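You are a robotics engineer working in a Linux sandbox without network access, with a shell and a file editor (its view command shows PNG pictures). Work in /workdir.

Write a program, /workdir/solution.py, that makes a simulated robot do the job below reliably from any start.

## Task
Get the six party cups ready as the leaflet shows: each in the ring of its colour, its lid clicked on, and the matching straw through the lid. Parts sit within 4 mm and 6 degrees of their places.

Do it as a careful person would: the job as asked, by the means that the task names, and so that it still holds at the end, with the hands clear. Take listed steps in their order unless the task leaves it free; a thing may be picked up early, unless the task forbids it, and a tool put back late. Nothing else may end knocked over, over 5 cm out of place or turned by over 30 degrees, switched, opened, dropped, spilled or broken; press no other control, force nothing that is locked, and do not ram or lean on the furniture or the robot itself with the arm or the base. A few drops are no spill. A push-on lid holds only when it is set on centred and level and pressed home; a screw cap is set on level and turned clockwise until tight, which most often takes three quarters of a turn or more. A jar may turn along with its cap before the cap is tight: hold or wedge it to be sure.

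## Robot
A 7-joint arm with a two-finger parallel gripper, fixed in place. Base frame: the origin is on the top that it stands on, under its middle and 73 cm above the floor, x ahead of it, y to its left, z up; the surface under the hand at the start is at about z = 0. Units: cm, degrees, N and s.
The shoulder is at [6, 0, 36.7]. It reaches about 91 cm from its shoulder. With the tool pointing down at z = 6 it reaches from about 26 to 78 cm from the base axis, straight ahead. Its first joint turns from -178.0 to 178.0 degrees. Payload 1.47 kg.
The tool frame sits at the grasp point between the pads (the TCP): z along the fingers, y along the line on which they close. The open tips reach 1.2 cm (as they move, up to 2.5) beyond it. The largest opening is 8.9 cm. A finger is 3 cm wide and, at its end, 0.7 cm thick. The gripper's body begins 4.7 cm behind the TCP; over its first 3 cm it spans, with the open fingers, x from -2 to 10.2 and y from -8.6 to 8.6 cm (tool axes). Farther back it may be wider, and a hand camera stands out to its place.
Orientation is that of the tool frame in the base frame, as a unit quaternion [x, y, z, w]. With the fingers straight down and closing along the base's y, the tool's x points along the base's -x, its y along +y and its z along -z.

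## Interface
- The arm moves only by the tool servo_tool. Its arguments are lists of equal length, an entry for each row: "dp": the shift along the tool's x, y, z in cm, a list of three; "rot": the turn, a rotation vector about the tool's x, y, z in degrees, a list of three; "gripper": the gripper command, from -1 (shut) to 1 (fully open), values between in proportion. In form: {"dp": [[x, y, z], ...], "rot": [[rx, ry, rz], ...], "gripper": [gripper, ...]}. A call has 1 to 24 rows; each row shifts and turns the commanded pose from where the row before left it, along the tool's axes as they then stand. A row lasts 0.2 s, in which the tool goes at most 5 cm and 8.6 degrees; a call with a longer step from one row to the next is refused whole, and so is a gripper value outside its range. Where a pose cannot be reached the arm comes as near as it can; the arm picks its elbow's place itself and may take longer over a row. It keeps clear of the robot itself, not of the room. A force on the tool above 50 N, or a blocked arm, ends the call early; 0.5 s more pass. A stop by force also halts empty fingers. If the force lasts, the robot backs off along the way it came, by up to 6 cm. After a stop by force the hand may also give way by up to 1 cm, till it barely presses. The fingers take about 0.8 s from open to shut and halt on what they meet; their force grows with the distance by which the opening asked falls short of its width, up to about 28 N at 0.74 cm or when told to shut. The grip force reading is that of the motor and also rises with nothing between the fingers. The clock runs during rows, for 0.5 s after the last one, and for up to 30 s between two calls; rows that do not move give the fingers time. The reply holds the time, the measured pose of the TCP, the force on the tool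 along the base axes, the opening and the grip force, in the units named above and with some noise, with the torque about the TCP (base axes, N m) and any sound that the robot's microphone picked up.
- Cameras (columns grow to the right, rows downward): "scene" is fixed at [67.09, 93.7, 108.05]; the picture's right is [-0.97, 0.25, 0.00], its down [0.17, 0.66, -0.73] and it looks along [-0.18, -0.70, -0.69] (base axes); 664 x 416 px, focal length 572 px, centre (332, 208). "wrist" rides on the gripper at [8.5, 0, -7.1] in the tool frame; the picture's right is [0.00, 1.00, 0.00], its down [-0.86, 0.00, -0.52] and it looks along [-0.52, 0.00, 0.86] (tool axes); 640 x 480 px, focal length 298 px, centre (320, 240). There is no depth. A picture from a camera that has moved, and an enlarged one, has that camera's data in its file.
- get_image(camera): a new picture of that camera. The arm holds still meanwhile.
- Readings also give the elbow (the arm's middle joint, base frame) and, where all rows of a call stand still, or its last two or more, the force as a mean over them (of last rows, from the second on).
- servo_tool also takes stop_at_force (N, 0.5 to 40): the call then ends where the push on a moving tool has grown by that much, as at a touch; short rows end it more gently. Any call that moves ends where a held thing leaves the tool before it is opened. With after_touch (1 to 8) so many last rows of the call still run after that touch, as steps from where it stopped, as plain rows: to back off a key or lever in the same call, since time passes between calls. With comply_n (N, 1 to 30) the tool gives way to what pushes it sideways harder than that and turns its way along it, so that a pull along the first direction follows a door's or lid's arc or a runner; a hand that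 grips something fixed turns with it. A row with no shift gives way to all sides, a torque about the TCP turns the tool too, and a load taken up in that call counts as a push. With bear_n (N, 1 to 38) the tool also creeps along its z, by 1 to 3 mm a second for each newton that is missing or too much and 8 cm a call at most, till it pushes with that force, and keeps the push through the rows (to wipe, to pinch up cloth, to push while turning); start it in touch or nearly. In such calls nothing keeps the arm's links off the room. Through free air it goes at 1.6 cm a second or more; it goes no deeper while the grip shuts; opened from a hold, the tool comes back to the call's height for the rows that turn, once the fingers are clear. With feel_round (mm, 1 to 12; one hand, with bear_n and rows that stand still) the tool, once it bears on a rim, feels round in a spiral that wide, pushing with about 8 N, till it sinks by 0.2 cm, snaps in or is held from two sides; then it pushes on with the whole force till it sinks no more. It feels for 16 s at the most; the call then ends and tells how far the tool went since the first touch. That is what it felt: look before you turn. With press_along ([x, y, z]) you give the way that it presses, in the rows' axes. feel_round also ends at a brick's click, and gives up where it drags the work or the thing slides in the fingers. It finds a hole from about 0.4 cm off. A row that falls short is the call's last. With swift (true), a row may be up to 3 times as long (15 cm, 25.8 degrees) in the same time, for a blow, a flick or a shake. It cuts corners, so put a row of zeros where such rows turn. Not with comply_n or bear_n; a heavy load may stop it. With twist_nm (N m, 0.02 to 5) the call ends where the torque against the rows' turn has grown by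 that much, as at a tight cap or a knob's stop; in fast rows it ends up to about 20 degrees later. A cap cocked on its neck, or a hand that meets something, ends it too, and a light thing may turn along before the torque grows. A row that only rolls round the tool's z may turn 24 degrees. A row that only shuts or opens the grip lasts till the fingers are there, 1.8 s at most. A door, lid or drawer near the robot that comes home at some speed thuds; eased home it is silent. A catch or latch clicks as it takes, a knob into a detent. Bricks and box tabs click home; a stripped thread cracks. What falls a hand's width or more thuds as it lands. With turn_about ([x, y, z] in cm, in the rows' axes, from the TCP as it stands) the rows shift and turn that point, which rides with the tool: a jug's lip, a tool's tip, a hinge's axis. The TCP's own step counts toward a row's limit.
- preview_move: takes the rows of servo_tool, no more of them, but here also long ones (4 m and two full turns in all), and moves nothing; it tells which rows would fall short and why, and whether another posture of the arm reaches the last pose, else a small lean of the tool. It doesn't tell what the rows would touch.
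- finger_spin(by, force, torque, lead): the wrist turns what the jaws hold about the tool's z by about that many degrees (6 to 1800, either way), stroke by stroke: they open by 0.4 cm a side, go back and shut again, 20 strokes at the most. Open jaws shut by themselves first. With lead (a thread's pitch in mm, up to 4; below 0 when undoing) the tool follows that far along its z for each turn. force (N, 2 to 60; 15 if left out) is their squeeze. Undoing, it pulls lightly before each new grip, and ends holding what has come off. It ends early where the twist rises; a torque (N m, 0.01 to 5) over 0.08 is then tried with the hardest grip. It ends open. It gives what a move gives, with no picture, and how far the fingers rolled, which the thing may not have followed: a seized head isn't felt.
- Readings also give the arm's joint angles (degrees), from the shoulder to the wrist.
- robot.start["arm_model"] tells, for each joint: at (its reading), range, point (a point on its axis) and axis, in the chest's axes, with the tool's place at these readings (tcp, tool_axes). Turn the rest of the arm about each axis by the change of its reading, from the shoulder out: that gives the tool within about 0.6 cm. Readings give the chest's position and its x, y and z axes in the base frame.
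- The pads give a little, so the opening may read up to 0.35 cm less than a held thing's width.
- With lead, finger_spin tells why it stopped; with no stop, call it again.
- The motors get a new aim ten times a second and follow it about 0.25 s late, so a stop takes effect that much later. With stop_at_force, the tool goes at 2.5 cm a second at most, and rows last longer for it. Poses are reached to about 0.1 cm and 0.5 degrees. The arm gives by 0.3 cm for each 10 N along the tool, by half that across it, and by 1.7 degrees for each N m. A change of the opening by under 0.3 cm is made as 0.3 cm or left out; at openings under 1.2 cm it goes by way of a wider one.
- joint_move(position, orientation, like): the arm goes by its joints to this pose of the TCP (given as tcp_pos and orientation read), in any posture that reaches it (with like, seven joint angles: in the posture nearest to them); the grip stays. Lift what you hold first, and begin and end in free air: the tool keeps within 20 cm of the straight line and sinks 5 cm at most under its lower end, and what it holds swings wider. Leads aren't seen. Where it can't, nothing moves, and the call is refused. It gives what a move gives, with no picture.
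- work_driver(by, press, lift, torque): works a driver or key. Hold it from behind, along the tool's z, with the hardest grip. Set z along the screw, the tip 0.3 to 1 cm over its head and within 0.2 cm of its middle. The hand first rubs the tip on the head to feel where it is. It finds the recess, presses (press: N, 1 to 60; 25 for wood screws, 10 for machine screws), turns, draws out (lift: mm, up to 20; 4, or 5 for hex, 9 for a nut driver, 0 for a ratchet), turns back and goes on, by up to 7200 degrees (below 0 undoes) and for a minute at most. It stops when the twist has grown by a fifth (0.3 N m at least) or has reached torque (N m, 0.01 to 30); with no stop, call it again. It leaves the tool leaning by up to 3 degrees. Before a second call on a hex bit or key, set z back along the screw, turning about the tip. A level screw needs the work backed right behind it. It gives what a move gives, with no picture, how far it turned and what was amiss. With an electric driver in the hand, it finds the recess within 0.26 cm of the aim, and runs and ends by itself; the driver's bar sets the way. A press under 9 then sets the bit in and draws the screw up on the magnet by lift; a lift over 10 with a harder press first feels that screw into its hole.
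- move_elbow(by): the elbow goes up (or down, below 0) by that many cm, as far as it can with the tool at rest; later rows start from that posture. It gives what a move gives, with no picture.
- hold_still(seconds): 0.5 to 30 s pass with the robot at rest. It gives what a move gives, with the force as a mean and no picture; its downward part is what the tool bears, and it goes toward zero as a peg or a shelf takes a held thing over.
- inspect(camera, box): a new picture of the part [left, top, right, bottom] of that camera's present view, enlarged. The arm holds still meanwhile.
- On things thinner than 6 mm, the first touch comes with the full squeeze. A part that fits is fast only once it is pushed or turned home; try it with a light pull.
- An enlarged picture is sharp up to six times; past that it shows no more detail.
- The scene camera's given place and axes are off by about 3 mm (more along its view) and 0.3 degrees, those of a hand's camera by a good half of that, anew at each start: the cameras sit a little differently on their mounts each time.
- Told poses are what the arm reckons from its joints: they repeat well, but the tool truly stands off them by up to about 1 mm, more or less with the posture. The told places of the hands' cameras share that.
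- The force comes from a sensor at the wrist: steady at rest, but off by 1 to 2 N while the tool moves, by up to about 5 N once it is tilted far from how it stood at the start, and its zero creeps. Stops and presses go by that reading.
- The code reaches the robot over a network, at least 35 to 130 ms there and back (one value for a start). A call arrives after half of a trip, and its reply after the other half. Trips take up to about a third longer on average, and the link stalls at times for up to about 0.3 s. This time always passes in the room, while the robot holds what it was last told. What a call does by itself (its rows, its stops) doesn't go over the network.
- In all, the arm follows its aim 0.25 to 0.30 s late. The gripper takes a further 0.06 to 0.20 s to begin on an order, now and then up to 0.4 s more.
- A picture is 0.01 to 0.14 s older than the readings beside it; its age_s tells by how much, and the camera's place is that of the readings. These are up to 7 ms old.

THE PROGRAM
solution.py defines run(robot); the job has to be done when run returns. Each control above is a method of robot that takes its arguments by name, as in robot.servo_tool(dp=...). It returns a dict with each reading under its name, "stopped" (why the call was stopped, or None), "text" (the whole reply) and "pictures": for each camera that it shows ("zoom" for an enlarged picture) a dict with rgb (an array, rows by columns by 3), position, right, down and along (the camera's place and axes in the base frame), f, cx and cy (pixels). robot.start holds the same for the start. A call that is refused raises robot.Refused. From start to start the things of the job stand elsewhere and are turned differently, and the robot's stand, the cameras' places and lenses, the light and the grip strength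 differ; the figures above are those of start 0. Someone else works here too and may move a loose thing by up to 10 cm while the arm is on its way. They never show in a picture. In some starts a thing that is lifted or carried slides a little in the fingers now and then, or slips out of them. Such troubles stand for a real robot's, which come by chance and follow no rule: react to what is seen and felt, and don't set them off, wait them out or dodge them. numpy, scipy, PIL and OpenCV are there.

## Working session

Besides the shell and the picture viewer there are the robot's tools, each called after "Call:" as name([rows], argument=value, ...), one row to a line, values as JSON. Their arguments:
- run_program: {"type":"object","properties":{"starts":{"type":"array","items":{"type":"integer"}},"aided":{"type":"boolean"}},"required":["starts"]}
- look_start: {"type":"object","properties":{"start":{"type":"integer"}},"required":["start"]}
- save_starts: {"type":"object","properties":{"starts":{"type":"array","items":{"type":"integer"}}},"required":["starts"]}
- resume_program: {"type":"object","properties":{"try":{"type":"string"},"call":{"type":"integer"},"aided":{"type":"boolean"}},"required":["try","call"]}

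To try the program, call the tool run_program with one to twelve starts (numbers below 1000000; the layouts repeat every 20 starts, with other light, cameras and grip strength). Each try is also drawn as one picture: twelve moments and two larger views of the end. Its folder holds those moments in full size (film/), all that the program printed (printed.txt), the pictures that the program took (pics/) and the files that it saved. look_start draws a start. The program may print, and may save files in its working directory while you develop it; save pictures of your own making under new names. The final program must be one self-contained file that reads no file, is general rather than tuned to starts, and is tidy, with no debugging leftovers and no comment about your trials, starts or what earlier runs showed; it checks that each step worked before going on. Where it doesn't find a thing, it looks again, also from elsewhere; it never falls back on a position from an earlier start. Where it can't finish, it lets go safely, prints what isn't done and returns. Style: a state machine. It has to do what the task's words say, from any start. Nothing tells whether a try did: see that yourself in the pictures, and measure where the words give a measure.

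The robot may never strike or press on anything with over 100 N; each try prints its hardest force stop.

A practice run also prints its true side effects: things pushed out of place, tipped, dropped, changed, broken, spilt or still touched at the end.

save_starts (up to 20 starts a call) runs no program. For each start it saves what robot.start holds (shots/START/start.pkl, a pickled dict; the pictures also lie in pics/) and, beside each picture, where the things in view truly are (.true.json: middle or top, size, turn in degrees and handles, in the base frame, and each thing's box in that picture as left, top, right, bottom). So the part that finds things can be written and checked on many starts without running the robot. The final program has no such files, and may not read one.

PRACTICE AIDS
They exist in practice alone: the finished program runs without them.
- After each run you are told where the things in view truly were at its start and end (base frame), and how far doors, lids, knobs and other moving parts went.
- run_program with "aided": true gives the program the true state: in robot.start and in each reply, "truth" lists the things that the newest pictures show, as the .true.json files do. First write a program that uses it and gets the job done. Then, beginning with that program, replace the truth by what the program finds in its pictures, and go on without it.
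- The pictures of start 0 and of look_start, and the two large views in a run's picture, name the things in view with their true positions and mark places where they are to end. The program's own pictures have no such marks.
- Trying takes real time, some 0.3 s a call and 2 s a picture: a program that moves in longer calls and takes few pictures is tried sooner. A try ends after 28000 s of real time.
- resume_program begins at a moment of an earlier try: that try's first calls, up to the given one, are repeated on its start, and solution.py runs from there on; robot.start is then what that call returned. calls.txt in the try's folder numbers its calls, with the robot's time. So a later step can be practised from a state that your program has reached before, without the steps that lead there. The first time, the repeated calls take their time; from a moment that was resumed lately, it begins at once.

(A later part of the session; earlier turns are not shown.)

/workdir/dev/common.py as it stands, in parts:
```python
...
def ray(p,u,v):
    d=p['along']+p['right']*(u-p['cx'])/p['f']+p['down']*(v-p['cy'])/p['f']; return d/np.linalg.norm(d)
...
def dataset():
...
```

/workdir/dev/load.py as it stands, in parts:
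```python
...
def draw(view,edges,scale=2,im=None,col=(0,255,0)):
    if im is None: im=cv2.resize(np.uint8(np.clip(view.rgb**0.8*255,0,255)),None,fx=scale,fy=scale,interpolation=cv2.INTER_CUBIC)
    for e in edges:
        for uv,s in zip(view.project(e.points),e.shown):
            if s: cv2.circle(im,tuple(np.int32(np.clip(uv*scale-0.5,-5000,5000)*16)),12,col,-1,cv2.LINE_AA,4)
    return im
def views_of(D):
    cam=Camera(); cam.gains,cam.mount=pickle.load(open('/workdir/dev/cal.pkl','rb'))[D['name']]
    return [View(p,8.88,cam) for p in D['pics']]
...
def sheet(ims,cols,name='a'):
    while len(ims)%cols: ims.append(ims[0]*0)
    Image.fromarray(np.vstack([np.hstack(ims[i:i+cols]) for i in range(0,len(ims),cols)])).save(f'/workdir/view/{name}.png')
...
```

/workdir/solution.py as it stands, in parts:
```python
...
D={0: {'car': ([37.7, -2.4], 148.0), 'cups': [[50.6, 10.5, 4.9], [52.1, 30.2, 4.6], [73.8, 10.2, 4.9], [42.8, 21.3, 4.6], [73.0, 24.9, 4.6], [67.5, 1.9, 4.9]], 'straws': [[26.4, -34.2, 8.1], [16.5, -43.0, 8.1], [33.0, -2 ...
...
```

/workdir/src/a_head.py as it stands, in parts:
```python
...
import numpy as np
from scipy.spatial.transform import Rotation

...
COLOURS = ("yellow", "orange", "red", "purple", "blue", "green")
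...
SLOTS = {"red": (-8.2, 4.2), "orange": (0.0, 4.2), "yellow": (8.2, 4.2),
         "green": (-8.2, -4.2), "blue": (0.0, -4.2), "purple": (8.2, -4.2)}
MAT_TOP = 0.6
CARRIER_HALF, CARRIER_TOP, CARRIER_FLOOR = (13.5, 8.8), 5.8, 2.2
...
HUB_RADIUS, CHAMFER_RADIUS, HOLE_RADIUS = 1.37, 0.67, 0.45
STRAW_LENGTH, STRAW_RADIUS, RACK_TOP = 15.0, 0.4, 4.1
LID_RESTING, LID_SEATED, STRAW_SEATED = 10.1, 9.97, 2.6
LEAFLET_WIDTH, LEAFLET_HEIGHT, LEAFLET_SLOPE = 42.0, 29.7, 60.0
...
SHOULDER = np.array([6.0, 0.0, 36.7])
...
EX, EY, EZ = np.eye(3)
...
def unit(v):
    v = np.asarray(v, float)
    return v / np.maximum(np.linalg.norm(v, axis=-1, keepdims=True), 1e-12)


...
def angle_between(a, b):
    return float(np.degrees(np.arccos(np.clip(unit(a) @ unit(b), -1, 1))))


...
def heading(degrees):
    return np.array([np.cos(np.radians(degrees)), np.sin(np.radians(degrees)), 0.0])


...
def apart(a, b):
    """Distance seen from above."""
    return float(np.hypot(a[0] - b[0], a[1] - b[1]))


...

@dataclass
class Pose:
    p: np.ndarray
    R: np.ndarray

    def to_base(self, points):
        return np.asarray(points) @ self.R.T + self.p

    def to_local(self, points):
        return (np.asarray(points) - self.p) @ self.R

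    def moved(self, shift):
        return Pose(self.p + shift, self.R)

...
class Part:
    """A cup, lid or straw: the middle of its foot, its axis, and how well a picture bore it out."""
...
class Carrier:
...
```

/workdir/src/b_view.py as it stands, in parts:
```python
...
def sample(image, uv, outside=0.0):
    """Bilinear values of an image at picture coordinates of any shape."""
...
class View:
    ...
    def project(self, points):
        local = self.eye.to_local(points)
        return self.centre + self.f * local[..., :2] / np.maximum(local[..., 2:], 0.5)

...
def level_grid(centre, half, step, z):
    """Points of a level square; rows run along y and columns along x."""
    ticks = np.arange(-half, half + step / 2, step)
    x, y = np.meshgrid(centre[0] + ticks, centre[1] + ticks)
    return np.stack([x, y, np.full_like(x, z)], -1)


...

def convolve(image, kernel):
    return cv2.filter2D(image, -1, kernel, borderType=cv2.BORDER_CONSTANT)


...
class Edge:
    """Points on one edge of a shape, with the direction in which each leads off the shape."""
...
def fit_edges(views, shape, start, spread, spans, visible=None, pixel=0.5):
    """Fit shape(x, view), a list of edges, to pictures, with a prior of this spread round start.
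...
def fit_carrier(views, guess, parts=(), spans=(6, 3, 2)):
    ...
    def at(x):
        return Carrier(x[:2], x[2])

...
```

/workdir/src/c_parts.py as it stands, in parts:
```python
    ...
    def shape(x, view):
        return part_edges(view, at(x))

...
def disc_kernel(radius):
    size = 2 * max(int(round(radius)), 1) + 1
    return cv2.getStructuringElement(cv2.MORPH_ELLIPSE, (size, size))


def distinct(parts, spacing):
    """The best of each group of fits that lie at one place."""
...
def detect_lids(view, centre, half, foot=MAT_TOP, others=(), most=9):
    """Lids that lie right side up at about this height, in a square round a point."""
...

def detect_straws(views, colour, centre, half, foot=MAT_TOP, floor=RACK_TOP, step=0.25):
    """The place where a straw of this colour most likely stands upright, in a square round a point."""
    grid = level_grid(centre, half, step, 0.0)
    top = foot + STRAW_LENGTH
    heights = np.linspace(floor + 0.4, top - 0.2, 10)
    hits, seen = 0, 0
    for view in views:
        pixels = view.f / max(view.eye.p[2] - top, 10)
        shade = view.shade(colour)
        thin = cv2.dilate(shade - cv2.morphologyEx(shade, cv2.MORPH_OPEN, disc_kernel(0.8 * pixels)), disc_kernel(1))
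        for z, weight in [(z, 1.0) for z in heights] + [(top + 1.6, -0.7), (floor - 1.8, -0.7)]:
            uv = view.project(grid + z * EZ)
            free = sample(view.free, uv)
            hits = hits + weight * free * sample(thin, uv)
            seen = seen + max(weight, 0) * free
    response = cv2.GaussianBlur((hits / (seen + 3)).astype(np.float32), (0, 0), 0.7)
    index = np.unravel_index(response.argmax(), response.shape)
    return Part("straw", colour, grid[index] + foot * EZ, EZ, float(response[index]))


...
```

View /workdir/view/a.png

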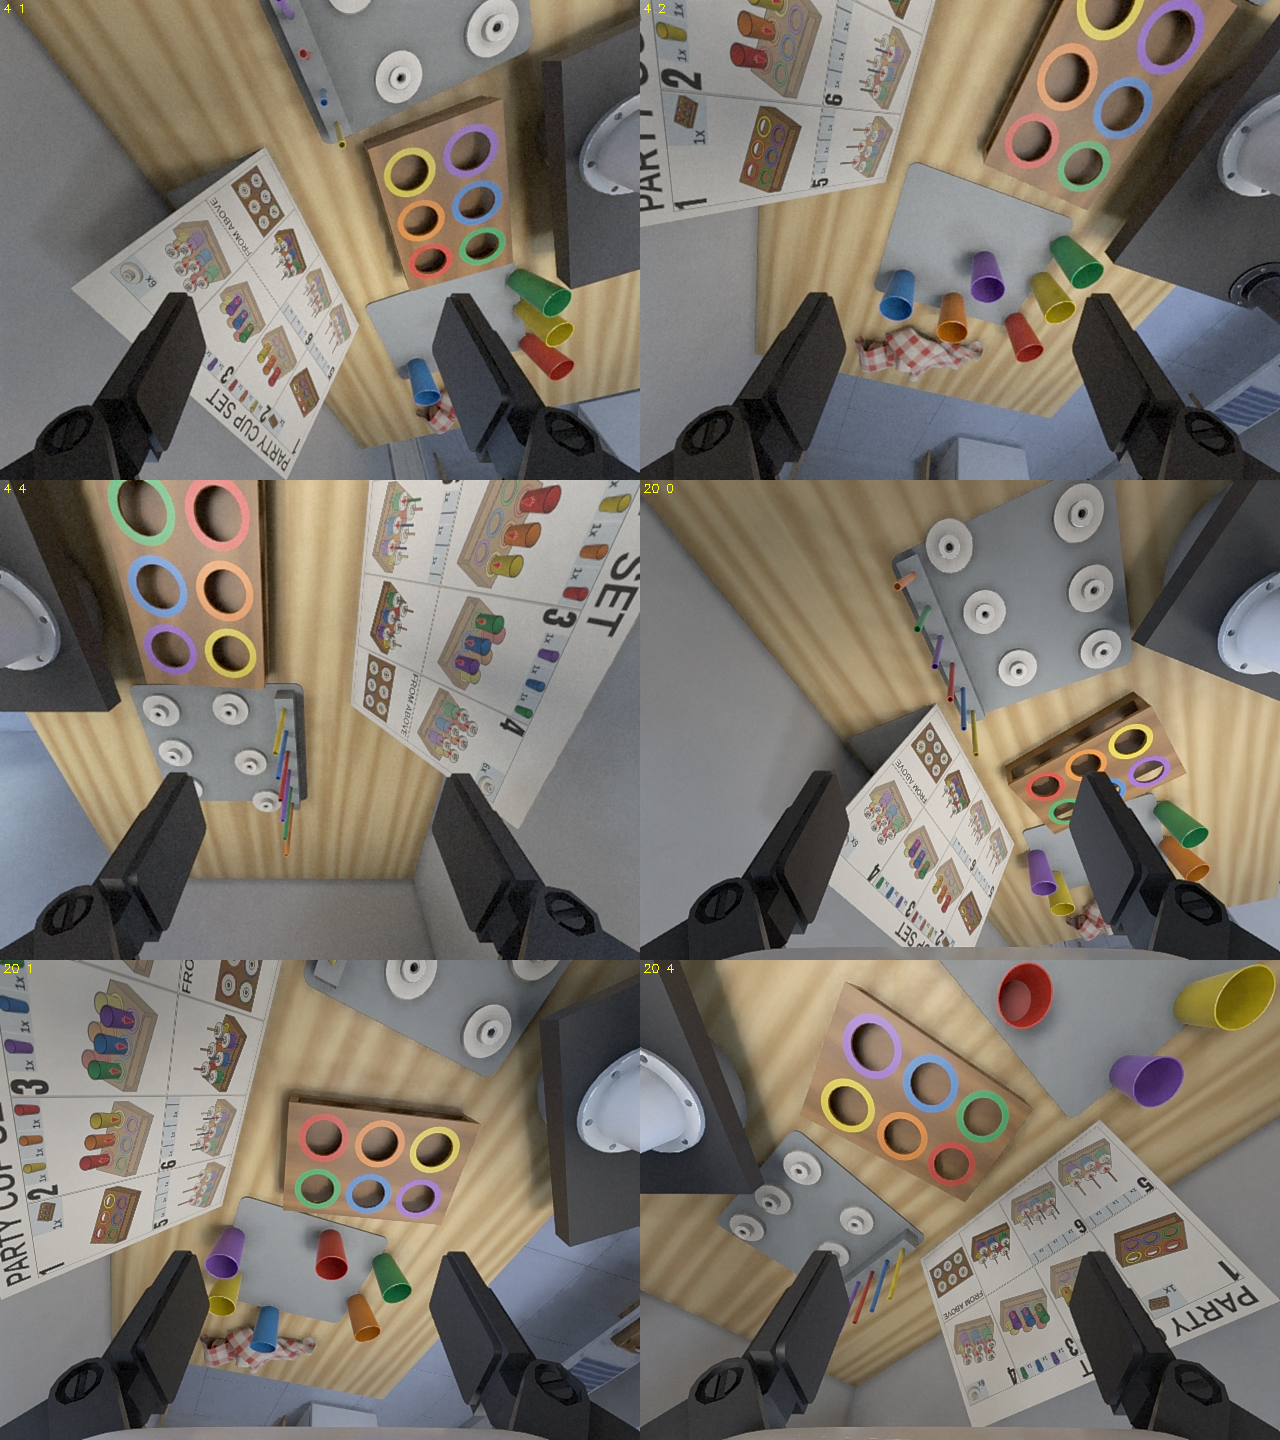

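```bash
cd /workdir/dev; cat > t4.py <<'E'
from load import *
DD={D['name']:views_of(D) for D in dataset() if D['name'] in ('4','20')}
def T(n,obs):
    L=DD[n];A=np.zeros((3,3));b=np.zeros(3)
    for i,u,w in obs:
        d=unit(L[i].ray((u,w)));M=np.eye(3)-np.outer(d,d);A+=M;b+=M@L[i].eye.p
    X=np.linalg.solve(A,b); print(X,[float(np.round(np.linalg.norm(L[i].project(X)-(u,w)),1)) for i,u,w in obs]); return X
a=T('4',[(1,265,149),(4,351,227)]);b=T('4',[(1,358,324),(2,247,182)]);c=T('4',[(1,71,288),(4,519,348)])
print(np.linalg.norm(a-b),np.linalg.norm(a-c),90-angle_between(c-a,EZ))
a=T('20',[(0,297,223),(4,281,299)]);b=T('20',[(0,373,366),(1,222,247),(4,459,161)]);c=T('20',[(4,639,343),(1,0,338)])
print(np.linalg.norm(a-b),np.linalg.norm(b-c),90-angle_between(c-b,EZ))
E
python3 t4.py
```

```text
[ 49.21 -16.91   1.48] [0.2, 0.2]
[50.13 24.93  0.13] [1.2, 1.7]
[ 64.41 -17.33  26.36] [0.0, 0.0]
41.86438162949759 29.15649118760287 58.57670807676682
[ 35.54 -34.15   0.21] [0.3, 0.3]
[65.51 -5.15  1.12] [1.6, 1.1, 1.3]
[ 75.9  -16.03  26.6 ] [0.8, 0.8]
41.714846025117886 29.583486994689878 59.433995943415624
```

```bash
cd /workdir; python3 - <<'E'
s=open('src/c_parts.py').read()
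i=s.index('def detect_straws(')
s=s[:i]+'''def straw_response(views, colour, grid, foot=MAT_TOP, floor=RACK_TOP):
    """How much the pictures look as if a straw of this colour stood at each point of a level grid."""
    top = foot + STRAW_LENGTH
    probes = [(z, 1.0) for z in np.linspace(floor + 0.4, top - 0.2, 10)] + [(top + 1.6, -0.7), (floor - 1.8, -0.7)]
    hits, seen = 0, 0
    for view in views:
        pixels = view.f / max(view.eye.p[2] - top, 10)
        shade = view.shade(colour)
        thin = cv2.dilate(shade - cv2.morphologyEx(shade, cv2.MORPH_OPEN, disc_kernel(0.8 * pixels)), disc_kernel(1))
        for z, weight in probes:
            uv = view.project(grid + z * EZ)
            free = sample(view.free, uv)
            hits = hits + weight * free * sample(thin, uv)
            seen = seen + max(weight, 0) * free
    return cv2.GaussianBlur((hits / (seen + 3)).astype(np.float32), (0, 0), 0.7)


def search_rack(views, centre, half, step=0.35):
    """The row of six straws: the rack's pose, with its yaw leading away from the robot, and the straws."""
    grid = level_grid(centre, half, step, 0.0)
    responses = np.array([straw_response(views, colour, grid) for colour in COLOURS])
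    places = (np.arange(6) - 2.5) * RACK_PITCH
    anyone = cv2.dilate(responses.max(0), disc_kernel(1))
    rack = Fixture(np.asarray(centre[:2], float), 0.0)
    for yaw in range(0, 180, 2):
        total = sum(shifted(anyone, place * heading(yaw + 90) / step) for place in places) / 6
        peak = np.unravel_index(total.argmax(), total.shape)
        if total[peak] > rack.score:
            rack = Fixture(grid[peak][:2], yaw if heading(yaw) @ (grid[peak] - SHOULDER) > 0 else yaw - 180, total[peak])
    masks = [np.linalg.norm(grid - rack.at(0, place, 0), axis=2) < 1.2 for place in places]
    merits = np.array([[(response * mask).max() for mask in masks] for response in responses])
    straws = []
    for row, column in zip(*linear_sum_assignment(-merits)):
        peak = np.unravel_index((responses[row] * masks[column] + 1e-3 * masks[column]).argmax(), anyone.shape)
        straws.append(Part("straw", COLOURS[row], grid[peak] + MAT_TOP * EZ, EZ, float(merits[row, column])))
    return rack, straws


# ---------------------------------------------------------------- the leaflet

def leaflet_edge(leaflet, count):
    """The border of the leaflet, a white sheet whose foot is at its centre and that leans toward its yaw."""
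    slope = np.radians(LEAFLET_SLOPE)
    way, up = heading(leaflet.yaw + 90), np.cos(slope) * heading(leaflet.yaw) + np.sin(slope) * EZ
    middle = leaflet.at(0, 0, MAT_TOP) + LEAFLET_HEIGHT / 2 * up
    shares = np.linspace(-0.46, 0.46, count)[:, None]
    sides = [(middle + side * depth / 2 * off + shares * length * along, along + 0 * shares, side * off + 0 * shares)
             for along, length, off, depth in ((way, LEAFLET_WIDTH, up, LEAFLET_HEIGHT), (up, LEAFLET_HEIGHT, way, LEAFLET_WIDTH))
             for side in (1, -1)]
    return Edge(*(np.vstack(column) for column in zip(*sides)), np.ones(4 * count, bool), "grey", False, 0.04)


def search_leaflet(views, rack):
    """The leaflet stands at the back of the table, about in line with the rack."""
    behind, aside = np.meshgrid(np.arange(-4, 24, 0.8), np.arange(-60, 60, 0.8))
    grid = rack.at(behind[..., None], aside[..., None], 0)
    whites = [np.log(cv2.GaussianBlur(view.rgb.min(2), (0, 0), 1.0) + 0.02) for view in views]
    best = Fixture(rack.centre, rack.yaw)
    for yaw in rack.yaw + np.arange(-12, 13, 2):
        border = leaflet_edge(Fixture(np.zeros(2), yaw), 7)
        total, seen = 0, 0
        for view, white in zip(views, whites):
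            inner, outer = (view.project(grid[:, :, None] + border.points + side * border.off) for side in (-0.6, 0.6))
            free = sample(view.free, inner) * sample(view.free, outer)
            step = np.clip(sample(white, inner) - sample(white, outer), -0.3, 0.3) * sample(view.shade("grey"), inner)
            total, seen = total + (free * step).sum(2), seen + free.sum(2)
        response = total / (seen + 30)
        peak = np.unravel_index(response.argmax(), response.shape)
        if response[peak] > best.score:
            best = Fixture(grid[peak][:2], yaw, response[peak])
    x, score = fit_edges(views, lambda x, view: [leaflet_edge(Fixture(x[:2], x[2]), 24)],
                         np.r_[best.centre, best.yaw], (1, 1, 3), (8, 5, 3), pixel=1.0)
    return Fixture(x[:2], x[2], score)
'''
open('src/c_parts.py','w').write(s)
s=open('src/a_head.py').read()
i=s.index('@dataclass\nclass Carrier')
s=s[:i]+'''@dataclass
class Fixture:
    """The carrier, the rack or the leaflet: where it stands and how it is turned."""
    centre: np.ndarray
    yaw: float
    score: float = 0.0

    def at(self, x, y, z):
        return np.r_[self.centre[:2], z] + x * heading(self.yaw) + y * heading(self.yaw + 90)

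    def slot(self, colour, z=CARRIER_TOP):
        return self.at(*SLOTS[colour], z)
'''
s=s.replace("STRAW_LENGTH, STRAW_RADIUS, RACK_TOP = 15.0, 0.4, 4.1","STRAW_LENGTH, STRAW_RADIUS = 15.0, 0.4\nRACK_TOP, RACK_PITCH = 4.1, 4.4")
s=s.replace("from scipy.spatial","from scipy.optimize import linear_sum_assignment\nfrom scipy.spatial")
open('src/a_head.py','w').write(s)
s=open('src/b_view.py').read()
s=s.replace('Carrier(','Fixture(')
s=s.replace('''            shift = Fixture(np.zeros(2), yaw).slot(colour)[:2] / step
            total = total + cv2.warpAffine(rings[colour], np.float32([[1, 0, -shift[0]], [0, 1, -shift[1]]]), grid.shape[:2])
''','''            total = total + shifted(rings[colour], Fixture(np.zeros(2), yaw).slot(colour) / step)
''')
s=s.replace('''def convolve(''','''def shifted(image, shift):
    """The value that lies this many cells away, for each cell of a map."""
    return cv2.warpAffine(image, np.float32([[1, 0, -shift[0]], [0, 1, -shift[1]]]), image.shape[::-1])


def convolve(''')
open('src/b_view.py','w').write(s)
E
cd dev; cat > t3.py <<'E'
from load import *
def near(D,name,p):
    t=min([t for t in D['truth'] if t['name']==name],key=lambda t:apart(t['centre'],p)); return t
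ims=[];W={}
for D in dataset():
    V=views_of(D); S=V[:6]
    ls=distinct([l for v in S for l in detect_lids(v,(25,-30),45)],3); t2=time.time()
    cen=np.median([l.foot for l in ls[:6]],0)
    rack,ss=search_rack(S,cen,40); t3=time.time()
    print(D['name'],'rack',rack.centre,rack.yaw,'%.2f'%rack.score,' '.join('%.1f s%.2f'%(apart(near(D,'party straw',s.foot)['centre'],s.foot),s.score) for s in ss),'t%.1f'%(t3-t2))
    lf=search_leaflet(S,rack); d=np.r_[lf.centre-rack.centre,0]
    print('     leaflet %.2f'%lf.score,lf.centre,'%.1f'%(lf.yaw-rack.yaw),'rel rack %.1f %.1f'%(d@heading(rack.yaw),d@heading(rack.yaw+90)),'t%.1f'%(time.time()-t3))
    ims.append(cv2.resize(draw(V[4],[leaflet_edge(lf,24)],1,col=(255,0,0)),(320,240)))
    W[D['layout']]=dict(lids=[(l.foot,l.axis) for l in ls[:6]],rack=(rack.centre,rack.yaw),leaflet=(lf.centre,lf.yaw))
pickle.dump(W,open('world.pkl','wb'))
sheet(ims,4)
E
python3 t3.py
```

```text
14 rack [ 30.92 -28.55] -48 0.71 0.4 s0.63 0.2 s0.67 0.3 s0.69 0.1 s0.85 0.4 s0.68 0.3 s0.78 t1.6
     leaflet 0.95 [ 60.41 -10.08] 1.8 rel rack 6.0 34.3 t1.7
4 rack [ 38.18 -26.96] 0 0.68 0.3 s0.55 0.2 s0.73 0.1 s0.61 0.2 s0.75 0.2 s0.64 0.0 s0.77 t1.5
     leaflet 0.91 [49.61  3.89] -1.2 rel rack 11.4 30.8 t1.5
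113 rack [ 39.68 -19.03] -4 0.58 0.2 s0.72 0.4 s0.53 0.3 s0.44 0.2 s0.61 0.1 s0.62 0.2 s0.59 t1.4
     leaflet 0.92 [50.12 13.23] 4.5 rel rack 8.2 32.9 t1.5
137 rack [ 32.85 -29.71] -46 0.63 0.1 s0.52 0.1 s0.66 0.3 s0.53 0.2 s0.78 0.2 s0.56 0.2 s0.78 t1.5
     leaflet 0.89 [ 56.85 -13.57] 2.5 rel rack 5.1 28.5 t1.4
158 rack [ 43.61 -59.01] -4 0.60 0.3 s0.79 0.2 s0.53 0.3 s0.55 0.4 s0.63 0.1 s0.58 0.3 s0.57 t1.4
     leaflet 0.93 [ 49.28 -27.04] 3.7 rel rack 3.4 32.3 t1.4
179 rack [ 28.2  -32.24] -50 0.72 0.3 s0.70 0.2 s0.58 0.2 s0.73 0.2 s0.81 0.2 s0.75 0.2 s0.76 t1.5
     leaflet 0.94 [ 54.59 -15.16] 5.0 rel rack 3.9 31.2 t1.5
20 rack [ 24.7  -35.84] -48 0.67 0.1 s0.77 0.2 s0.38 0.1 s0.72 0.2 s0.74 0.1 s0.79 0.1 s0.63 t1.6
     leaflet 0.93 [ 50.49 -19.55] 2.0 rel rack 5.2 30.1 t1.5
42 rack [ 40.58 -57.57] 0 0.44 0.2 s0.71 0.1 s0.37 0.2 s0.37 0.1 s0.46 0.1 s0.33 0.1 s0.36 t1.5
     leaflet 0.94 [ 48.69 -28.08] -0.7 rel rack 8.1 29.5 t1.5
65 rack [ 22.55 -39.81] -46 0.64 0.2 s0.83 0.2 s0.45 0.1 s0.66 0.1 s0.66 0.2 s0.73 0.1 s0.55 t1.6
     leaflet 0.90 [ 47.62 -22.12] 1.0 rel rack 4.7 30.3 t1.5
88 rack [ 36.46 -25.83] -44 0.71 0.4 s0.73 0.2 s0.82 0.2 s0.61 0.3 s0.76 0.4 s0.59 0.2 s0.80 t1.6
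     leaflet 0.93 [62.54 -8.01] -1.6 rel rack 6.4 30.9 t1.5
```

View /workdir/view/a.png

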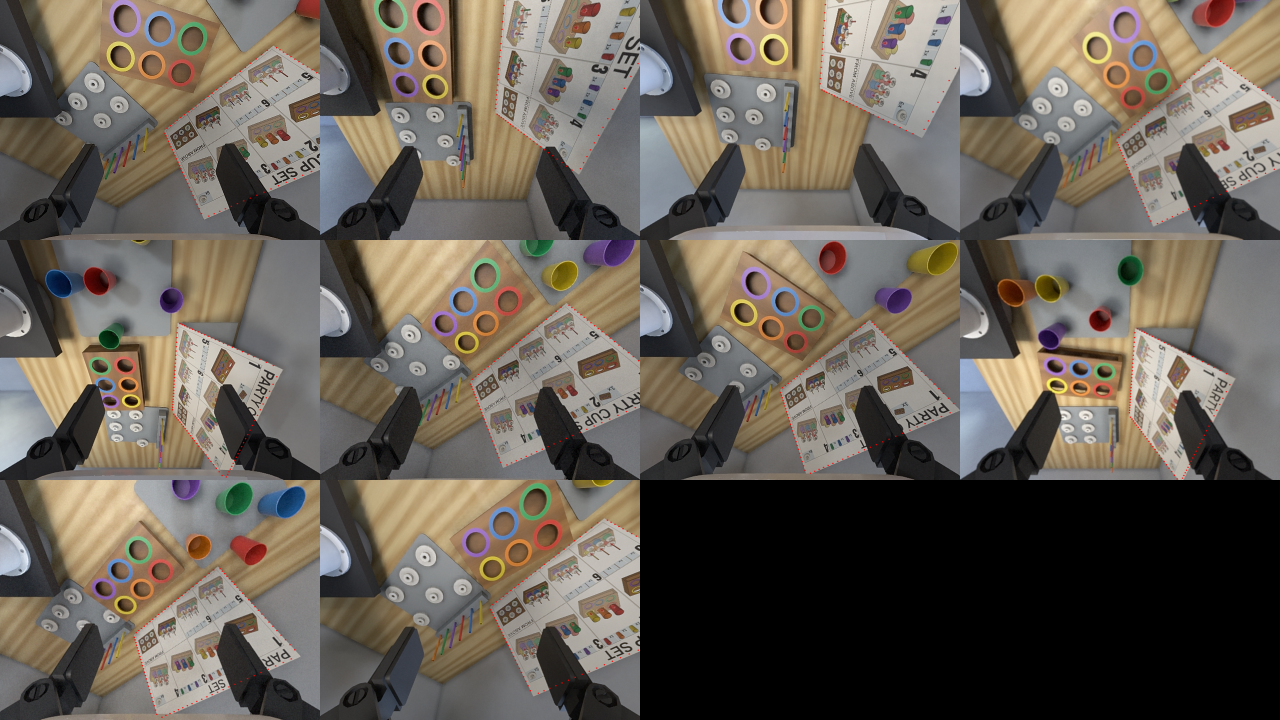

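```bash
cd /workdir; python3 - <<'E'
import json,glob,numpy as np
np.set_printoptions(precision=0,suppress=True,linewidth=200)
for d in ['runs/005_start14','runs/006_start42','runs/005_start4']:
    L=json.load(open(d+'/log.json'))
    for l in L['log']: print(l['tag'].ljust(8),np.array(l['v']),np.array(l['q']),'%.2f %.2f'%tuple(l['err']))
    print()
E
cat runs/004_start0/printed.txt | cut -c1-260 | sed -n 1,60p
```

```text
survey   [ 38. -70.  40. -90.   0.] [-71. -19.   1. 124.   1.  75.  90.] 0.08 0.39
survey   [ 38. -25.  40. -90.   0.] [-51. -21.  22. 124.   8.  76.  83.] 0.10 0.27
survey   [ 38.  20.  40. -90.   0.] [-28. -27.  39. 124.  17.  78.  75.] 0.12 0.40
survey   [38. 45. 40. 90.  0.] [ 18. -22.  23. 124.   8.  76. -98.] 0.13 0.37
survey   [38.  0. 40. 90.  0.] [ -2. -20.   2. 124.   1.  75. -91.] 0.26 0.30
survey   [ 38. -45.  40.  90.   0.] [-25. -21. -18. 124.  -6.  76. -85.] 0.32 0.37
carrier  [ 36.   9.  24. 118.   0.] [   8.  -14.    1.  146.    1.   47. -119.] 0.23 0.33
carrier  [35.  5. 24. 42. 10.] [ -4. -20.   6. 154.  15.  39. -56.] 0.26 0.19
carrier  [ 39.   4.  24. -37.  -5.] [-18.  -6.  20. 138.   6.  52.  32.] 0.23 0.23
carrier  [  37.    7.   24. -120.    5.] [-23. -12.  32. 143.   3.  50. 120.] 0.24 0.24
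cup      [67. 10. 21.  0. 31.] [-27.  40.  39. 103. -59.  21.  41.] 0.25 0.49
cup      [58. 17. 23.  0.  4.] [-30.  36.  57. 103. -36.  56.  23.] 0.29 0.20
cup      [62. 25. 23.  0. 17.] [-22.  37.  54. 105. -45.  41.  29.] 0.22 0.35
lids     [ 26. -49.  24.   0.   0.] [-166.   69.  122.  159.  -53.   81.   45.] 0.36 0.50
straws   [ 38. -47.  26.  68.   0.] [-137.   69.  109.  135.  -62.   87.  -20.] 0.31 0.51

survey   [ 38. -70.  40. -90.   0.] [-65. -19.  -4. 124.  -1.  75.  91.] 0.04 0.08
survey   [ 38. -25.  40. -90.   0.] [-43. -20.  15. 124.   5.  75.  85.] 0.07 0.28
survey   [ 38.  20.  40. -90.   0.] [-21. -24.  34. 124.  14.  77.  77.] 0.23 0.26
survey   [38. 45. 40. 90.  0.] [ 21. -21.  20. 124.   7.  76. -97.] 0.22 0.03
survey   [38.  0. 40. 90.  0.] [  1. -20.  -1. 124.  -0.  75. -90.] 0.23 0.16
survey   [ 38. -45.  40.  90.   0.] [-22. -21. -20. 124.  -7.  76. -83.] 0.23 0.34
carrier  [ 33. -43.  24. 118.   0.] [ -17.  -22.  -26.  152.  -12.   49. -108.] 0.22 0.16
carrier  [ 32. -47.  24.  42.  10.] [-33. -28. -19. 160.  -2.  40. -44.] 0.23 0.34
carrier  [ 36. -47.  24. -37.  -5.] [-45. -11.  -4. 143.   3.  52.  34.] 0.22 0.28
carrier  [  34.  -44.   24. -121.    5.] [-56. -17.  14. 148.  -0.  50. 122.] 0.21 0.23
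cup      [ 26. -22.  22.   0. -15.] [-21. -20.  -1. 154.  -0.  62.   0.] 0.24 0.38
cup      [ 47.  12.  22.   0. -15.] [ -2.  19.  15. 109.  -4.  67.   3.] 0.22 0.43
cup      [ 48.  27.  22.  -0. -15.] [  8.  21.  21. 108.  -7.  68.   6.] 0.26 0.14
lids     [ 59. -69.  24.   0.  11.] [-47.  22. -24. 108.  13.  42.  -8.] 0.16 0.27
straws   [ 62. -61.  26.  22.  20.] [-52.  22. -12. 106.  21.  35. -38.] 0.17 0.22

survey   [ 38. -70.  40. -90.   0.] [-43. -21. -23. 124.  -8.  76.  98.] 0.20 0.23
survey   [ 38. -25.  40. -90.   0.] [-22. -19.  -2. 124.  -1.  75.  91.] 0.12 0.36
survey   [ 38.  20.  40. -90.   0.] [ -1. -20.  18. 124.   6.  75.  84.] 0.11 0.52
survey   [38. 45. 40. 90.  0.] [ 37. -19.   7. 124.   2.  75. -92.] 0.13 0.49
survey   [38.  0. 40. 90.  0.] [ 16. -20. -13. 124.  -5.  75. -85.] 0.14 0.44
survey   [ 38. -45.  40.  90.   0.] [ -4. -24. -34. 124. -14.  77. -78.] 0.28 0.43
carrier  [ 24.  10.  24. 117.   0.] [  24.  -45.  -16.  168.  -14.   57. -106.] 0.20 0.41
carrier  [24.  3. 24. 44. 10.] [  4. -52.  -8. 174.   1.  51. -49.] 0.14 0.28
carrier  [ 24.   2.  24. -36.  -5.] [-14. -40.  14. 165.  13.  59.  23.] 0.18 0.34
carrier  [  24.    7.   24. -121.    5.] [-16. -45.  28. 165.  17.  60. 109.] 0.20 0.55
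cup      [57. 50. 23.  0.  2.] [ 14.  30.  42. 103. -24.  55.  16.] 0.22 0.43
cup      [54. 61. 23.  0. -5.] [ 22.  32.  46. 101. -25.  64.  17.] 0.29 0.46
cup      [ 42.  74.  22.   0. -15.] [ 18.  18.  59. 122. -16.  65.  13.] 0.20 0.47
lids     [ 36. -45.  24.   0.   0.] [-48. -14.   2. 147.   1.  48.  -0.] 0.23 0.38
straws   [ 42. -39.  26.  68.   0.] [-38.  -4.  -1. 133.  -0.  51. -68.] 0.29 0.21

[ 42.42833348 -10.30713997   0.        ]
jgo [50.6, 10.5, 22] [ 13.   6.  -0. 128.  -0.  45.   1.] clock: 2.9 | tcp_pos: [50.64, 10.55, 21.98] | orientation: [0.994, 0.107, -0.001, 0.002] | wrist_force: [0.0, -0.1, 0.2] | torque: [0.02, -0.01, -0.02] | finger_gap: 8.88 | gripper_force: 0.0 | joint an
go  [50.6  10.5   8.95] err [0.   0.01 0.03] [-0.33 -0.15  0.41] clock: 4.9 | tcp_pos: [50.6, 10.51, 8.98] | orientation: [0.995, 0.101, -0.001, -0.003] | wrist_force: [-0.4, -0.2, -0.2] | torque: [0.02, -0.07, -0.02] | finger_gap: 8.88 | gripper_force: 0.1 | 
grip 6.2 clock: 6.4 | tcp_pos: [50.57, 10.51, 8.96] | orientation: [0.995, 0.101, -0.001, -0.003] | wrist_force: [-0.5, 0.0, -0.2] | mean force: [-0.25, -0.14, 0.0] | torque: [0.0, -0.08, -0.02] | finger_gap: 6.2 | gripper_force: 0.0 | joint angles: [12.7, 23.
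grip 5.9 clock: 7.7 | tcp_pos: [50.57, 10.51, 8.96] | orientation: [0.995, 0.101, -0.001, -0.003] | wrist_force: [-0.3, -0.1, 0.2] | mean force: [-0.27, -0.11, 0.02] | torque: [0.02, -0.04, -0.01] | finger_gap: 5.88 | gripper_force: 0.0 | joint angles: [12.7, 
grip 5.6 clock: 9.0 | tcp_pos: [50.58, 10.51, 8.96] | orientation: [0.995, 0.102, -0.001, -0.003] | wrist_force: [-0.2, -0.2, 0.5] | mean force: [-0.24, -0.14, 0.21] | torque: [0.03, -0.04, -0.01] | finger_gap: 5.68 | gripper_force: 1.7 | joint angles: [12.7, 
grip 5.3 clock: 10.0 | tcp_pos: [50.58, 10.51, 8.99] | orientation: [0.995, 0.102, -0.001, -0.003] | wrist_force: [-0.6, -0.3, 1.0] | mean force: [-0.39, -0.22, 0.71] | torque: [0.01, -0.05, -0.01] | finger_gap: 5.56 | gripper_force: 8.8 | joint angles: [12.7,
go  [50.6 10.5 18. ] err [-0.04  0.03  0.01] [-0.01  0.11  0.  ] clock: 12.1 | tcp_pos: [50.56, 10.53, 18.01] | orientation: [0.995, 0.102, 0.0, -0.003] | wrist_force: [-0.2, -0.3, -0.4] | mean force: [-0.25, -0.12, 0.07] | torque: [0.06, -0.03, -0.02] | finge
TRUE {'name': 'party cup', 'centre': [50.6, 10.5, 13.9], 'size': [5.8, 5.8, 8.5], 'yaw': -115.0, 'tilt': 0, 'foot_top_z': [9.6, 18.1]}
go  [ 42.43 -10.31  18.  ] err [0.08 0.05 0.  ] [0.14 0.21 0.06] clock: 14.8 | tcp_pos: [42.51, -10.26, 18.0] | orientation: [0.991, -0.131, 0.002, 0.001] | wrist_force: [0.1, -0.2, -0.3] | torque: [0.03, 0.01, -0.01] | finger_gap: 5.56 | gripper_force: 9.2 | 
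go  [ 42.43 -10.31  11.  ] err [ 0.04  0.05 -0.01] [0. 0. 0.] clock: 16.4 | tcp_pos: [42.47, -10.26, 10.99] | orientation: [0.991, -0.131, 0.002, 0.001] | wrist_force: [0.1, -0.1, -0.2] | torque: [0.03, 0.01, -0.01] | finger_gap: 5.56 | gripper_force: 9.4 | jo
go  [ 42.43 -10.31   8.  ] err [0.02 0.07 2.55] [-0.    0.    0.11] clock: 17.5 | tcp_pos: [42.45, -10.24, 10.55] | orientation: [0.991, -0.132, 0.002, 0.001] | wrist_force: [0.0, -0.3, -0.5] | torque: [0.05, 0.0, 0.0] | finger_gap: 5.56 | gripper_force: 9.3 |
grip 7 clock: 19.5 | tcp_pos: [42.4, -10.35, 10.55] | orientation: [0.991, -0.132, 0.002, 0.001] | wrist_force: [0.0, -0.4, -0.4] | mean force: [0.01, -0.26, -0.22] | torque: [0.06, 0.01, -0.01] | finger_gap: 6.96 | gripper_force: 0.0 | joint angles: [-3.0, 11
TRUE {'name': 'party cup', 'centre': [42.4, -10.2, 6.5], 'size': [5.8, 5.8, 8.5], 'yaw': -142.0, 'tilt': 0, 'foot_top_z': [2.2, 10.7]}
go  [ 42.43 -10.31  24.  ] err [-0.09  0.02  0.07] [0. 0. 0.] clock: 21.2 | tcp_pos: [42.34, -10.29, 24.07] | orientation: [0.991, -0.132, 0.002, 0.001] | wrist_force: [-0.2, -0.1, 0.1] | torque: [0.01, -0.03, -0.01] | finger_gap: 6.96 | gripper_force: 0.0 | j
grip 4.6 clock: 22.4 | tcp_pos: [42.34, -10.28, 24.06] | orientation: [0.991, -0.131, 0.002, 0.001] | wrist_force: [-0.1, -0.1, 0.1] | mean force: [0.02, -0.06, 0.12] | torque: [0.02, -0.02, -0.01] | finger_gap: 4.56 | gripper_force: 0.0 | joint angles: [-2.4,
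go  [ 25 -22  27] err [ 0.07 -0.05 -0.07] [-0.05 -0.1  -0.2 ] clock: 24.3 | tcp_pos: [25.07, -22.05, 26.93] | orientation: [0.907, -0.421, -0.001, 0.0] | wrist_force: [0.0, 0.3, 0.0] | torque: [-0.03, -0.02, 0.0] | finger_gap: 4.56 | gripper_force: 0.0 | joint
go  [  3.1 -27.   24. ] err [-0.11  0.06  0.04] [ 0.12  0.32 -0.07] clock: 26.1 | tcp_pos: [2.99, -26.94, 24.04] | orientation: [0.764, -0.64, -0.064, -0.057] | wrist_force: [0.0, -0.5, 0.0] | torque: [0.06, 0.0, 0.0] | finger_gap: 4.56 | gripper_force: 0.1 | 
go  [  3.1 -25.5  12. ] err [0.02 0.04 0.01] [-0.16 -0.49  0.32] clock: 27.5 | tcp_pos: [3.12, -25.46, 12.01] | orientation: [-0.705, 0.709, 0.004, -0.002] | wrist_force: [0.0, -0.2, 0.2] | torque: [0.04, 0.0, -0.01] | finger_gap: 4.56 | gripper_force: 0.1 | j
go  [  3.1  -25.5    4.15] err [ 0.02 -0.07 -0.01] [ 0.32  0.16 -0.16] clock: 29.5 | tcp_pos: [3.12, -25.57, 4.14] | orientation: [0.708, -0.706, 0.003, 0.001] | wrist_force: [0.6, 0.0, -0.1] | torque: [0.0, 0.07, -0.01] | finger_gap: 4.56 | gripper_force: 0.1
grip 3.0 clock: 30.8 | tcp_pos: [3.14, -25.59, 4.12] | orientation: [0.708, -0.706, 0.003, 0.001] | wrist_force: [0.2, -0.5, 0.0] | mean force: [0.14, -0.13, -0.09] | torque: [0.07, 0.01, 0.0] | finger_gap: 2.96 | gripper_force: 0.1 | joint angles: [-94.9, 16.
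grip 2.6 clock: 32.1 | tcp_pos: [3.13, -25.59, 4.13] | orientation: [0.708, -0.706, 0.003, 0.001] | wrist_force: [0.0, -0.1, 0.0] | mean force: [0.21, -0.16, 0.12] | torque: [0.01, -0.01, 0.0] | finger_gap: 2.72 | gripper_force: 17.9 | joint angles: [-94.9, 16
grip 2.0 clock: 33.5 | tcp_pos: [3.13, -25.59, 4.13] | orientation: [0.708, -0.706, 0.003, 0.001] | wrist_force: [0.0, -0.4, -0.1] | mean force: [0.11, -0.17, 0.32] | torque: [0.05, 0.0, 0.0] | finger_gap: 2.72 | gripper_force: 27.6 | joint angles: [-94.9, 16.
grip 0 clock: 34.2 | tcp_pos: [3.13, -25.59, 4.13] | orientation: [0.708, -0.706, 0.003, 0.001] | wrist_force: [0.0, -0.3, 0.1] | mean force: [0.12, -0.16, 0.32] | torque: [-0.01, 0.0, -0.01] | finger_gap: 2.72 | gripper_force: 26.9 | joint angles: [-95.0, 16.
go  [  3.1 -25.5  12. ] err [0.05 0.04 0.05] [-0.32  0.16 -0.  ] clock: 35.7 | tcp_pos: [3.15, -25.46, 12.05] | orientation: [0.708, -0.706, 0.002, -0.002] | wrist_force: [0.1, -0.2, -0.3] | torque: [0.04, 0.01, -0.01] | finger_gap: 2.72 | gripper_force: 26.7 
TRUE {'name': 'cup lid', 'centre': [3.1, -25.4, 9.7], 'size': [6.3, 6.3, 2.2], 'yaw': -138.0, 'tilt': 0, 'foot_top_z': [8.5, 10.8]}
go  [ 10 -28  22] err [ 0.06 -0.01 -0.06] [ 0.16 -0.17 -0.04] clock: 37.2 | tcp_pos: [10.06, -28.01, 21.94] | orientation: [0.763, -0.64, -0.067, -0.054] | wrist_force: [0.2, -0.4, 0.2] | torque: [0.05, 0.02, 0.0] | finger_gap: 2.72 | gripper_force: 27.3 | joi
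go  [ 30 -18  22] err [-0.05 -0.14  0.05] [ 0.07 -0.15 -0.01] clock: 39.8 | tcp_pos: [29.95, -18.14, 22.05] | orientation: [0.94, -0.342, -0.001, 0.001] | wrist_force: [0.5, -0.2, 0.2] | torque: [0.05, 0.06, -0.01] | finger_gap: 2.72 | gripper_force: 26.7 | jo
go  [ 42.43 -10.31  16.  ] err [ 0.02  0.13 -0.03] [-0.24 -0.08 -0.07] clock: 41.2 | tcp_pos: [42.45, -10.18, 15.97] | orientation: [0.992, -0.13, -0.001, -0.002] | wrist_force: [0.1, -0.2, -0.3] | torque: [0.03, 0.01, -0.01] | finger_gap: 2.72 | gripper_force
go  [ 42.43 -10.31  13.8 ] err [-0.11 -0.05  0.04] [0.14 0.21 0.06] clock: 42.0 | tcp_pos: [42.32, -10.36, 13.84] | orientation: [0.991, -0.131, 0.002, 0.001] | wrist_force: [-0.2, -0.3, 0.1] | torque: [0.06, -0.04, 0.0] | finger_gap: 2.72 | gripper_force: 27.
go  [ 42.43 -10.31  11.  ] err [ 0.01 -0.1   2.63] [-0.11  0.02 -0.  ] clock: 43.4 | tcp_pos: [42.44, -10.41, 13.63] | orientation: [0.991, -0.131, 0.002, 0.0] | wrist_force: [0.0, -0.2, 0.7] | torque: [0.02, -0.03, -0.01] | finger_gap: 2.72 | gripper_force: 2
TRUE {'name': 'cup lid', 'centre': [42.4, -10.4, 11.3], 'size': [6.3, 6.3, 2.2], 'yaw': -63.0, 'tilt': 1, 'foot_top_z': [10.1, 12.4]}
go  [ 42.44 -10.41  13.43] err [ 0.05 -0.02  0.18] [ 0.11 -0.02  0.  ] clock: 44.7 | tcp_pos: [42.49, -10.43, 13.61] | orientation: [0.991, -0.131, 0.002, 0.001] | wrist_force: [-0.6, 0.0, 4.1] | mean force: [-0.77, 0.08, 4.02] | torque: [-0.02, -0.01, -0.02] 
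go  [ 42.49 -10.43  13.41] err [ 0.07 -0.04  0.19] [ 0.02  0.11 -0.  ] clock: 45.9 | tcp_pos: [42.56, -10.47, 13.6] | orientation: [0.991, -0.131, 0.003, 0.001] | wrist_force: [-1.2, 0.6, 8.3] | mean force: [-1.27, 0.63, 8.39] | torque: [-0.01, 0.06, -0.01] | 
go  [ 42.56 -10.47  13.4 ] err [ 0.1  -0.02  0.18] [0. 0. 0.] clock: 47.1 | tcp_pos: [42.66, -10.49, 13.58] | orientation: [0.991, -0.131, 0.003, 0.001] | wrist_force: [-2.0, 1.2, 12.3] | mean force: [-2.29, 1.06, 12.22] | torque: [0.0, 0.05, -0.01] | finger_g
go  [ 42.66 -10.49  13.38] err [ 0.05 -0.02  0.22] [0.13 0.1  0.  ] clock: 48.3 | tcp_pos: [42.71, -10.51, 13.6] | orientation: [0.991, -0.131, 0.004, 0.002] | wrist_force: [-2.6, 1.3, 14.9] | mean force: [-2.53, 1.13, 14.76] | torque: [0.03, 0.1, -0.01] | fin
go  [ 42.71 -10.51  13.4 ] err [0.   0.01 0.19] [ 0.02  0.11 -0.  ] clock: 49.5 | tcp_pos: [42.71, -10.5, 13.59] | orientation: [0.991, -0.131, 0.005, 0.002] | wrist_force: [-3.7, 1.8, 19.3] | mean force: [-3.76, 1.7, 19.17] | torque: [0.02, 0.14, 0.0] | finge
go  [ 42.71 -10.5   13.39] err [-0.02  0.04  0.08] [-0.13 -0.1  -0.  ] clock: 50.6 | tcp_pos: [42.69, -10.46, 13.47] | orientation: [0.991, -0.131, 0.004, 0.001] | wrist_force: [-5.4, 2.1, 22.2] | mean force: [-5.4, 2.17, 22.09] | torque: [0.08, 0.15, 0.0] | f
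go  [ 42.69 -10.46  13.27] err [0.03 0.01 0.19] [0. 0. 0.] clock: 51.9 | tcp_pos: [42.72, -10.45, 13.46] | orientation: [0.991, -0.131, 0.004, 0.001] | wrist_force: [-6.9, 2.6, 26.8] | mean force: [-6.94, 2.54, 26.69] | torque: [0.1, 0.2, 0.0] | finger_gap: 2.
go  [ 42.72 -10.45  13.26] err [0.02 0.01 0.2 ] [0. 0. 0.] clock: 53.0 | tcp_pos: [42.74, -10.44, 13.46] | orientation: [0.991, -0.131, 0.004, 0.001] | wrist_force: [-9.0, 3.1, 31.9] | mean force: [-9.02, 3.1, 31.78] | torque: [0.13, 0.27, 0.0] | finger_gap: 2
TRUE {'name': 'cup lid', 'centre': [42.7, -10.4, 11.1], 'size': [6.3, 6.3, 2.2], 'yaw': -62.0, 'tilt': 1, 'foot_top_z': [9.9, 12.3]}
grip 4.5 clock: 56.1 | tcp_pos: [42.74, -10.34, 13.49] | orientation: [0.991, -0.13, 0.003, 0.0] | wrist_force: [0.0, -0.5, -0.1] | mean force: [0.2, -0.31, 0.25] | torque: [0.07, 0.0, -0.01] | finger_gap: 4.52 | gripper_force: 0.1 | joint angles: [-22.2, 5.8,
go  [ 42.43 -10.31  24.  ] err [-0.29  0.05 -1.51] [0.13 0.1  0.11] clock: 57.5 | tcp_pos: [42.14, -10.26, 22.49] | orientation: [0.991, -0.131, 0.004, 0.001] | wrist_force: [0.2, 0.0, -0.1] | torque: [0.02, 0.03, -0.01] | finger_gap: 4.52 | gripper_force: 0.1
TRUE {'name': 'cup lid', 'centre': [42.6, -10.4, 11.1], 'size': [6.3, 6.3, 2.2], 'yaw': -63.0, 'tilt': 0, 'foot_top_z': [10.0, 12.3]}
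grip 2.5 clock: 58.8 | tcp_pos: [42.14, -10.27, 22.46] | orientation: [0.991, -0.131, 0.003, 0.0] | wrist_force: [0.1, -0.2, 0.0] | mean force: [0.05, -0.01, -0.19] | torque: [0.03, 0.0, -0.01] | finger_gap: 2.52 | gripper_force: 0.0 | joint angles: [-21.9, -9
go  [ 26.4 -34.2  24. ] err [0.08 0.07 0.1 ] [ 0.15 -0.07  0.27] clock: 61.8 | tcp_pos: [26.48, -34.13, 24.1] | orientation: [0.934, 0.356, -0.001, 0.001] | wrist_force: [0.0, 0.0, 0.4] | torque: [0.0, -0.01, -0.01] | finger_gap: 2.52 | gripper_force: 0.2 | jo
go  [ 26.4 -34.2  15.6] err [-0.04  0.03 -0.05] [-0.11 -0.04 -0.21] clock: 63.5 | tcp_pos: [26.36, -34.17, 15.55] | orientation: [0.934, 0.358, -0.001, 0.0] | wrist_force: [0.2, 0.5, 0.2] | torque: [-0.05, 0.04, 0.01] | finger_gap: 2.52 | gripper_force: 0.1 | 
grip 0.5 clock: 64.8 | tcp_pos: [26.39, -34.19, 15.59] | orientation: [0.933, 0.359, -0.001, 0.0] | wrist_force: [0.1, 0.0, 0.3] | mean force: [0.07, 0.04, 0.14] | torque: [-0.01, 0.01, -0.01] | finger_gap: 0.64 | gripper_force: 3.2 | joint angles: [-32.1, 5.5
go  [ 26.4 -34.2  28.5] err [0.02 0.   0.  ] [ 0.11  0.04 -0.  ] clock: 66.8 | tcp_pos: [26.42, -34.2, 28.5] | orientation: [0.933, 0.359, -0.001, 0.001] | wrist_force: [0.2, 0.0, -0.6] | torque: [0.01, 0.03, -0.01] | finger_gap: 0.64 | gripper_force: 3.6 | jo
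TRUE {'name': 'party straw', 'centre': [26.4, -34.3, 21.1], 'size': [0.8, 0.8, 15.0], 'yaw': -138.0, 'tilt': 0, 'foot_top_z': [13.6, 28.6]}
go  [ 42.43 -10.31  28.5 ] err [ 0.  -0.2  0. ] [-0.2   0.26  0.06] clock: 69.9 | tcp_pos: [42.43, -10.51, 28.5] | orientation: [0.991, -0.131, 0.002, -0.002] | wrist_force: [0.3, -0.2, -0.2] | torque: [0.04, 0.02, -0.01] | finger_gap: 0.64 | gripper_force: 3.
go  [ 42.43 -10.31  26.8 ] err [0.   0.02 0.04] [ 0.05 -0.47  0.06] clock: 70.8 | tcp_pos: [42.43, -10.29, 26.84] | orientation: [0.991, -0.131, -0.004, 0.001] | wrist_force: [-0.1, -0.4, 0.2] | torque: [0.06, -0.05, 0.0] | finger_gap: 0.64 | gripper_force: 3.
TRUE {'name': 'party straw', 'centre': [42.4, -10.3, 19.3], 'size': [0.8, 0.8, 15.0], 'yaw': 165.0, 'tilt': 1, 'foot_top_z': [11.8, 26.8]}
go  [ 42.43 -10.31  24.  ] err [-0.04  0.02  0.03] [0. 0. 0.] clock: 73.6 | tcp_pos: [42.39, -10.29, 24.03] | orientation: [0.991, -0.131, -0.004, 0.001] | wrist_force: [0.0, -0.6, 0.1] | torque: [0.11, -0.01, 0.0] | finger_gap: 0.64 | gripper_force: 3.4 | joi
go  [ 42.43 -10.31  14.5 ] err [ 0.09 -0.01  2.24] [0. 0. 0.] clock: 77.7 | tcp_pos: [42.52, -10.32, 16.74] | orientation: [0.991, -0.131, -0.004, 0.001] | wrist_force: [0.0, -0.3, -0.2] | torque: [0.06, -0.02, -0.01] | finger_gap: 0.64 | gripper_force: 3.2 | 
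TRUE {'name': 'party straw', 'centre': [42.6, -10.4, 10.5], 'size': [0.8, 0.8, 15.0], 'yaw': 165.0, 'tilt': 1, 'foot_top_z': [3.0, 18.0]}
grip 2.5 clock: 79.1 | tcp_pos: [42.52, -10.32, 16.75] | orientation: [0.991, -0.131, -0.004, 0.001] | wrist_force: [-0.3, 0.0, 0.0] | mean force: [-0.21, -0.23, -0.02] | torque: [0.01, -0.05, -0.01] | finger_gap: 2.48 | gripper_force: 0.1 | joint angles: [-22
go  [ 42.43 -10.31  26.  ] err [-0.05  0.03  0.02] [ 0.02  0.11 -0.  ] clock: 80.4 | tcp_pos: [42.38, -10.28, 26.02] | orientation: [0.991, -0.131, -0.003, 0.001] | wrist_force: [-0.3, -0.4, 0.1] | torque: [0.08, -0.05, -0.01] | finger_gap: 2.48 | gripper_forc
TRUE {'name': 'party straw', 'centre': [42.6, -10.4, 10.1], 'size': [0.8, 0.8, 15.0], 'yaw': 165.0, 'tilt': 0, 'foot_top_z': [2.6, 17.6]}
```

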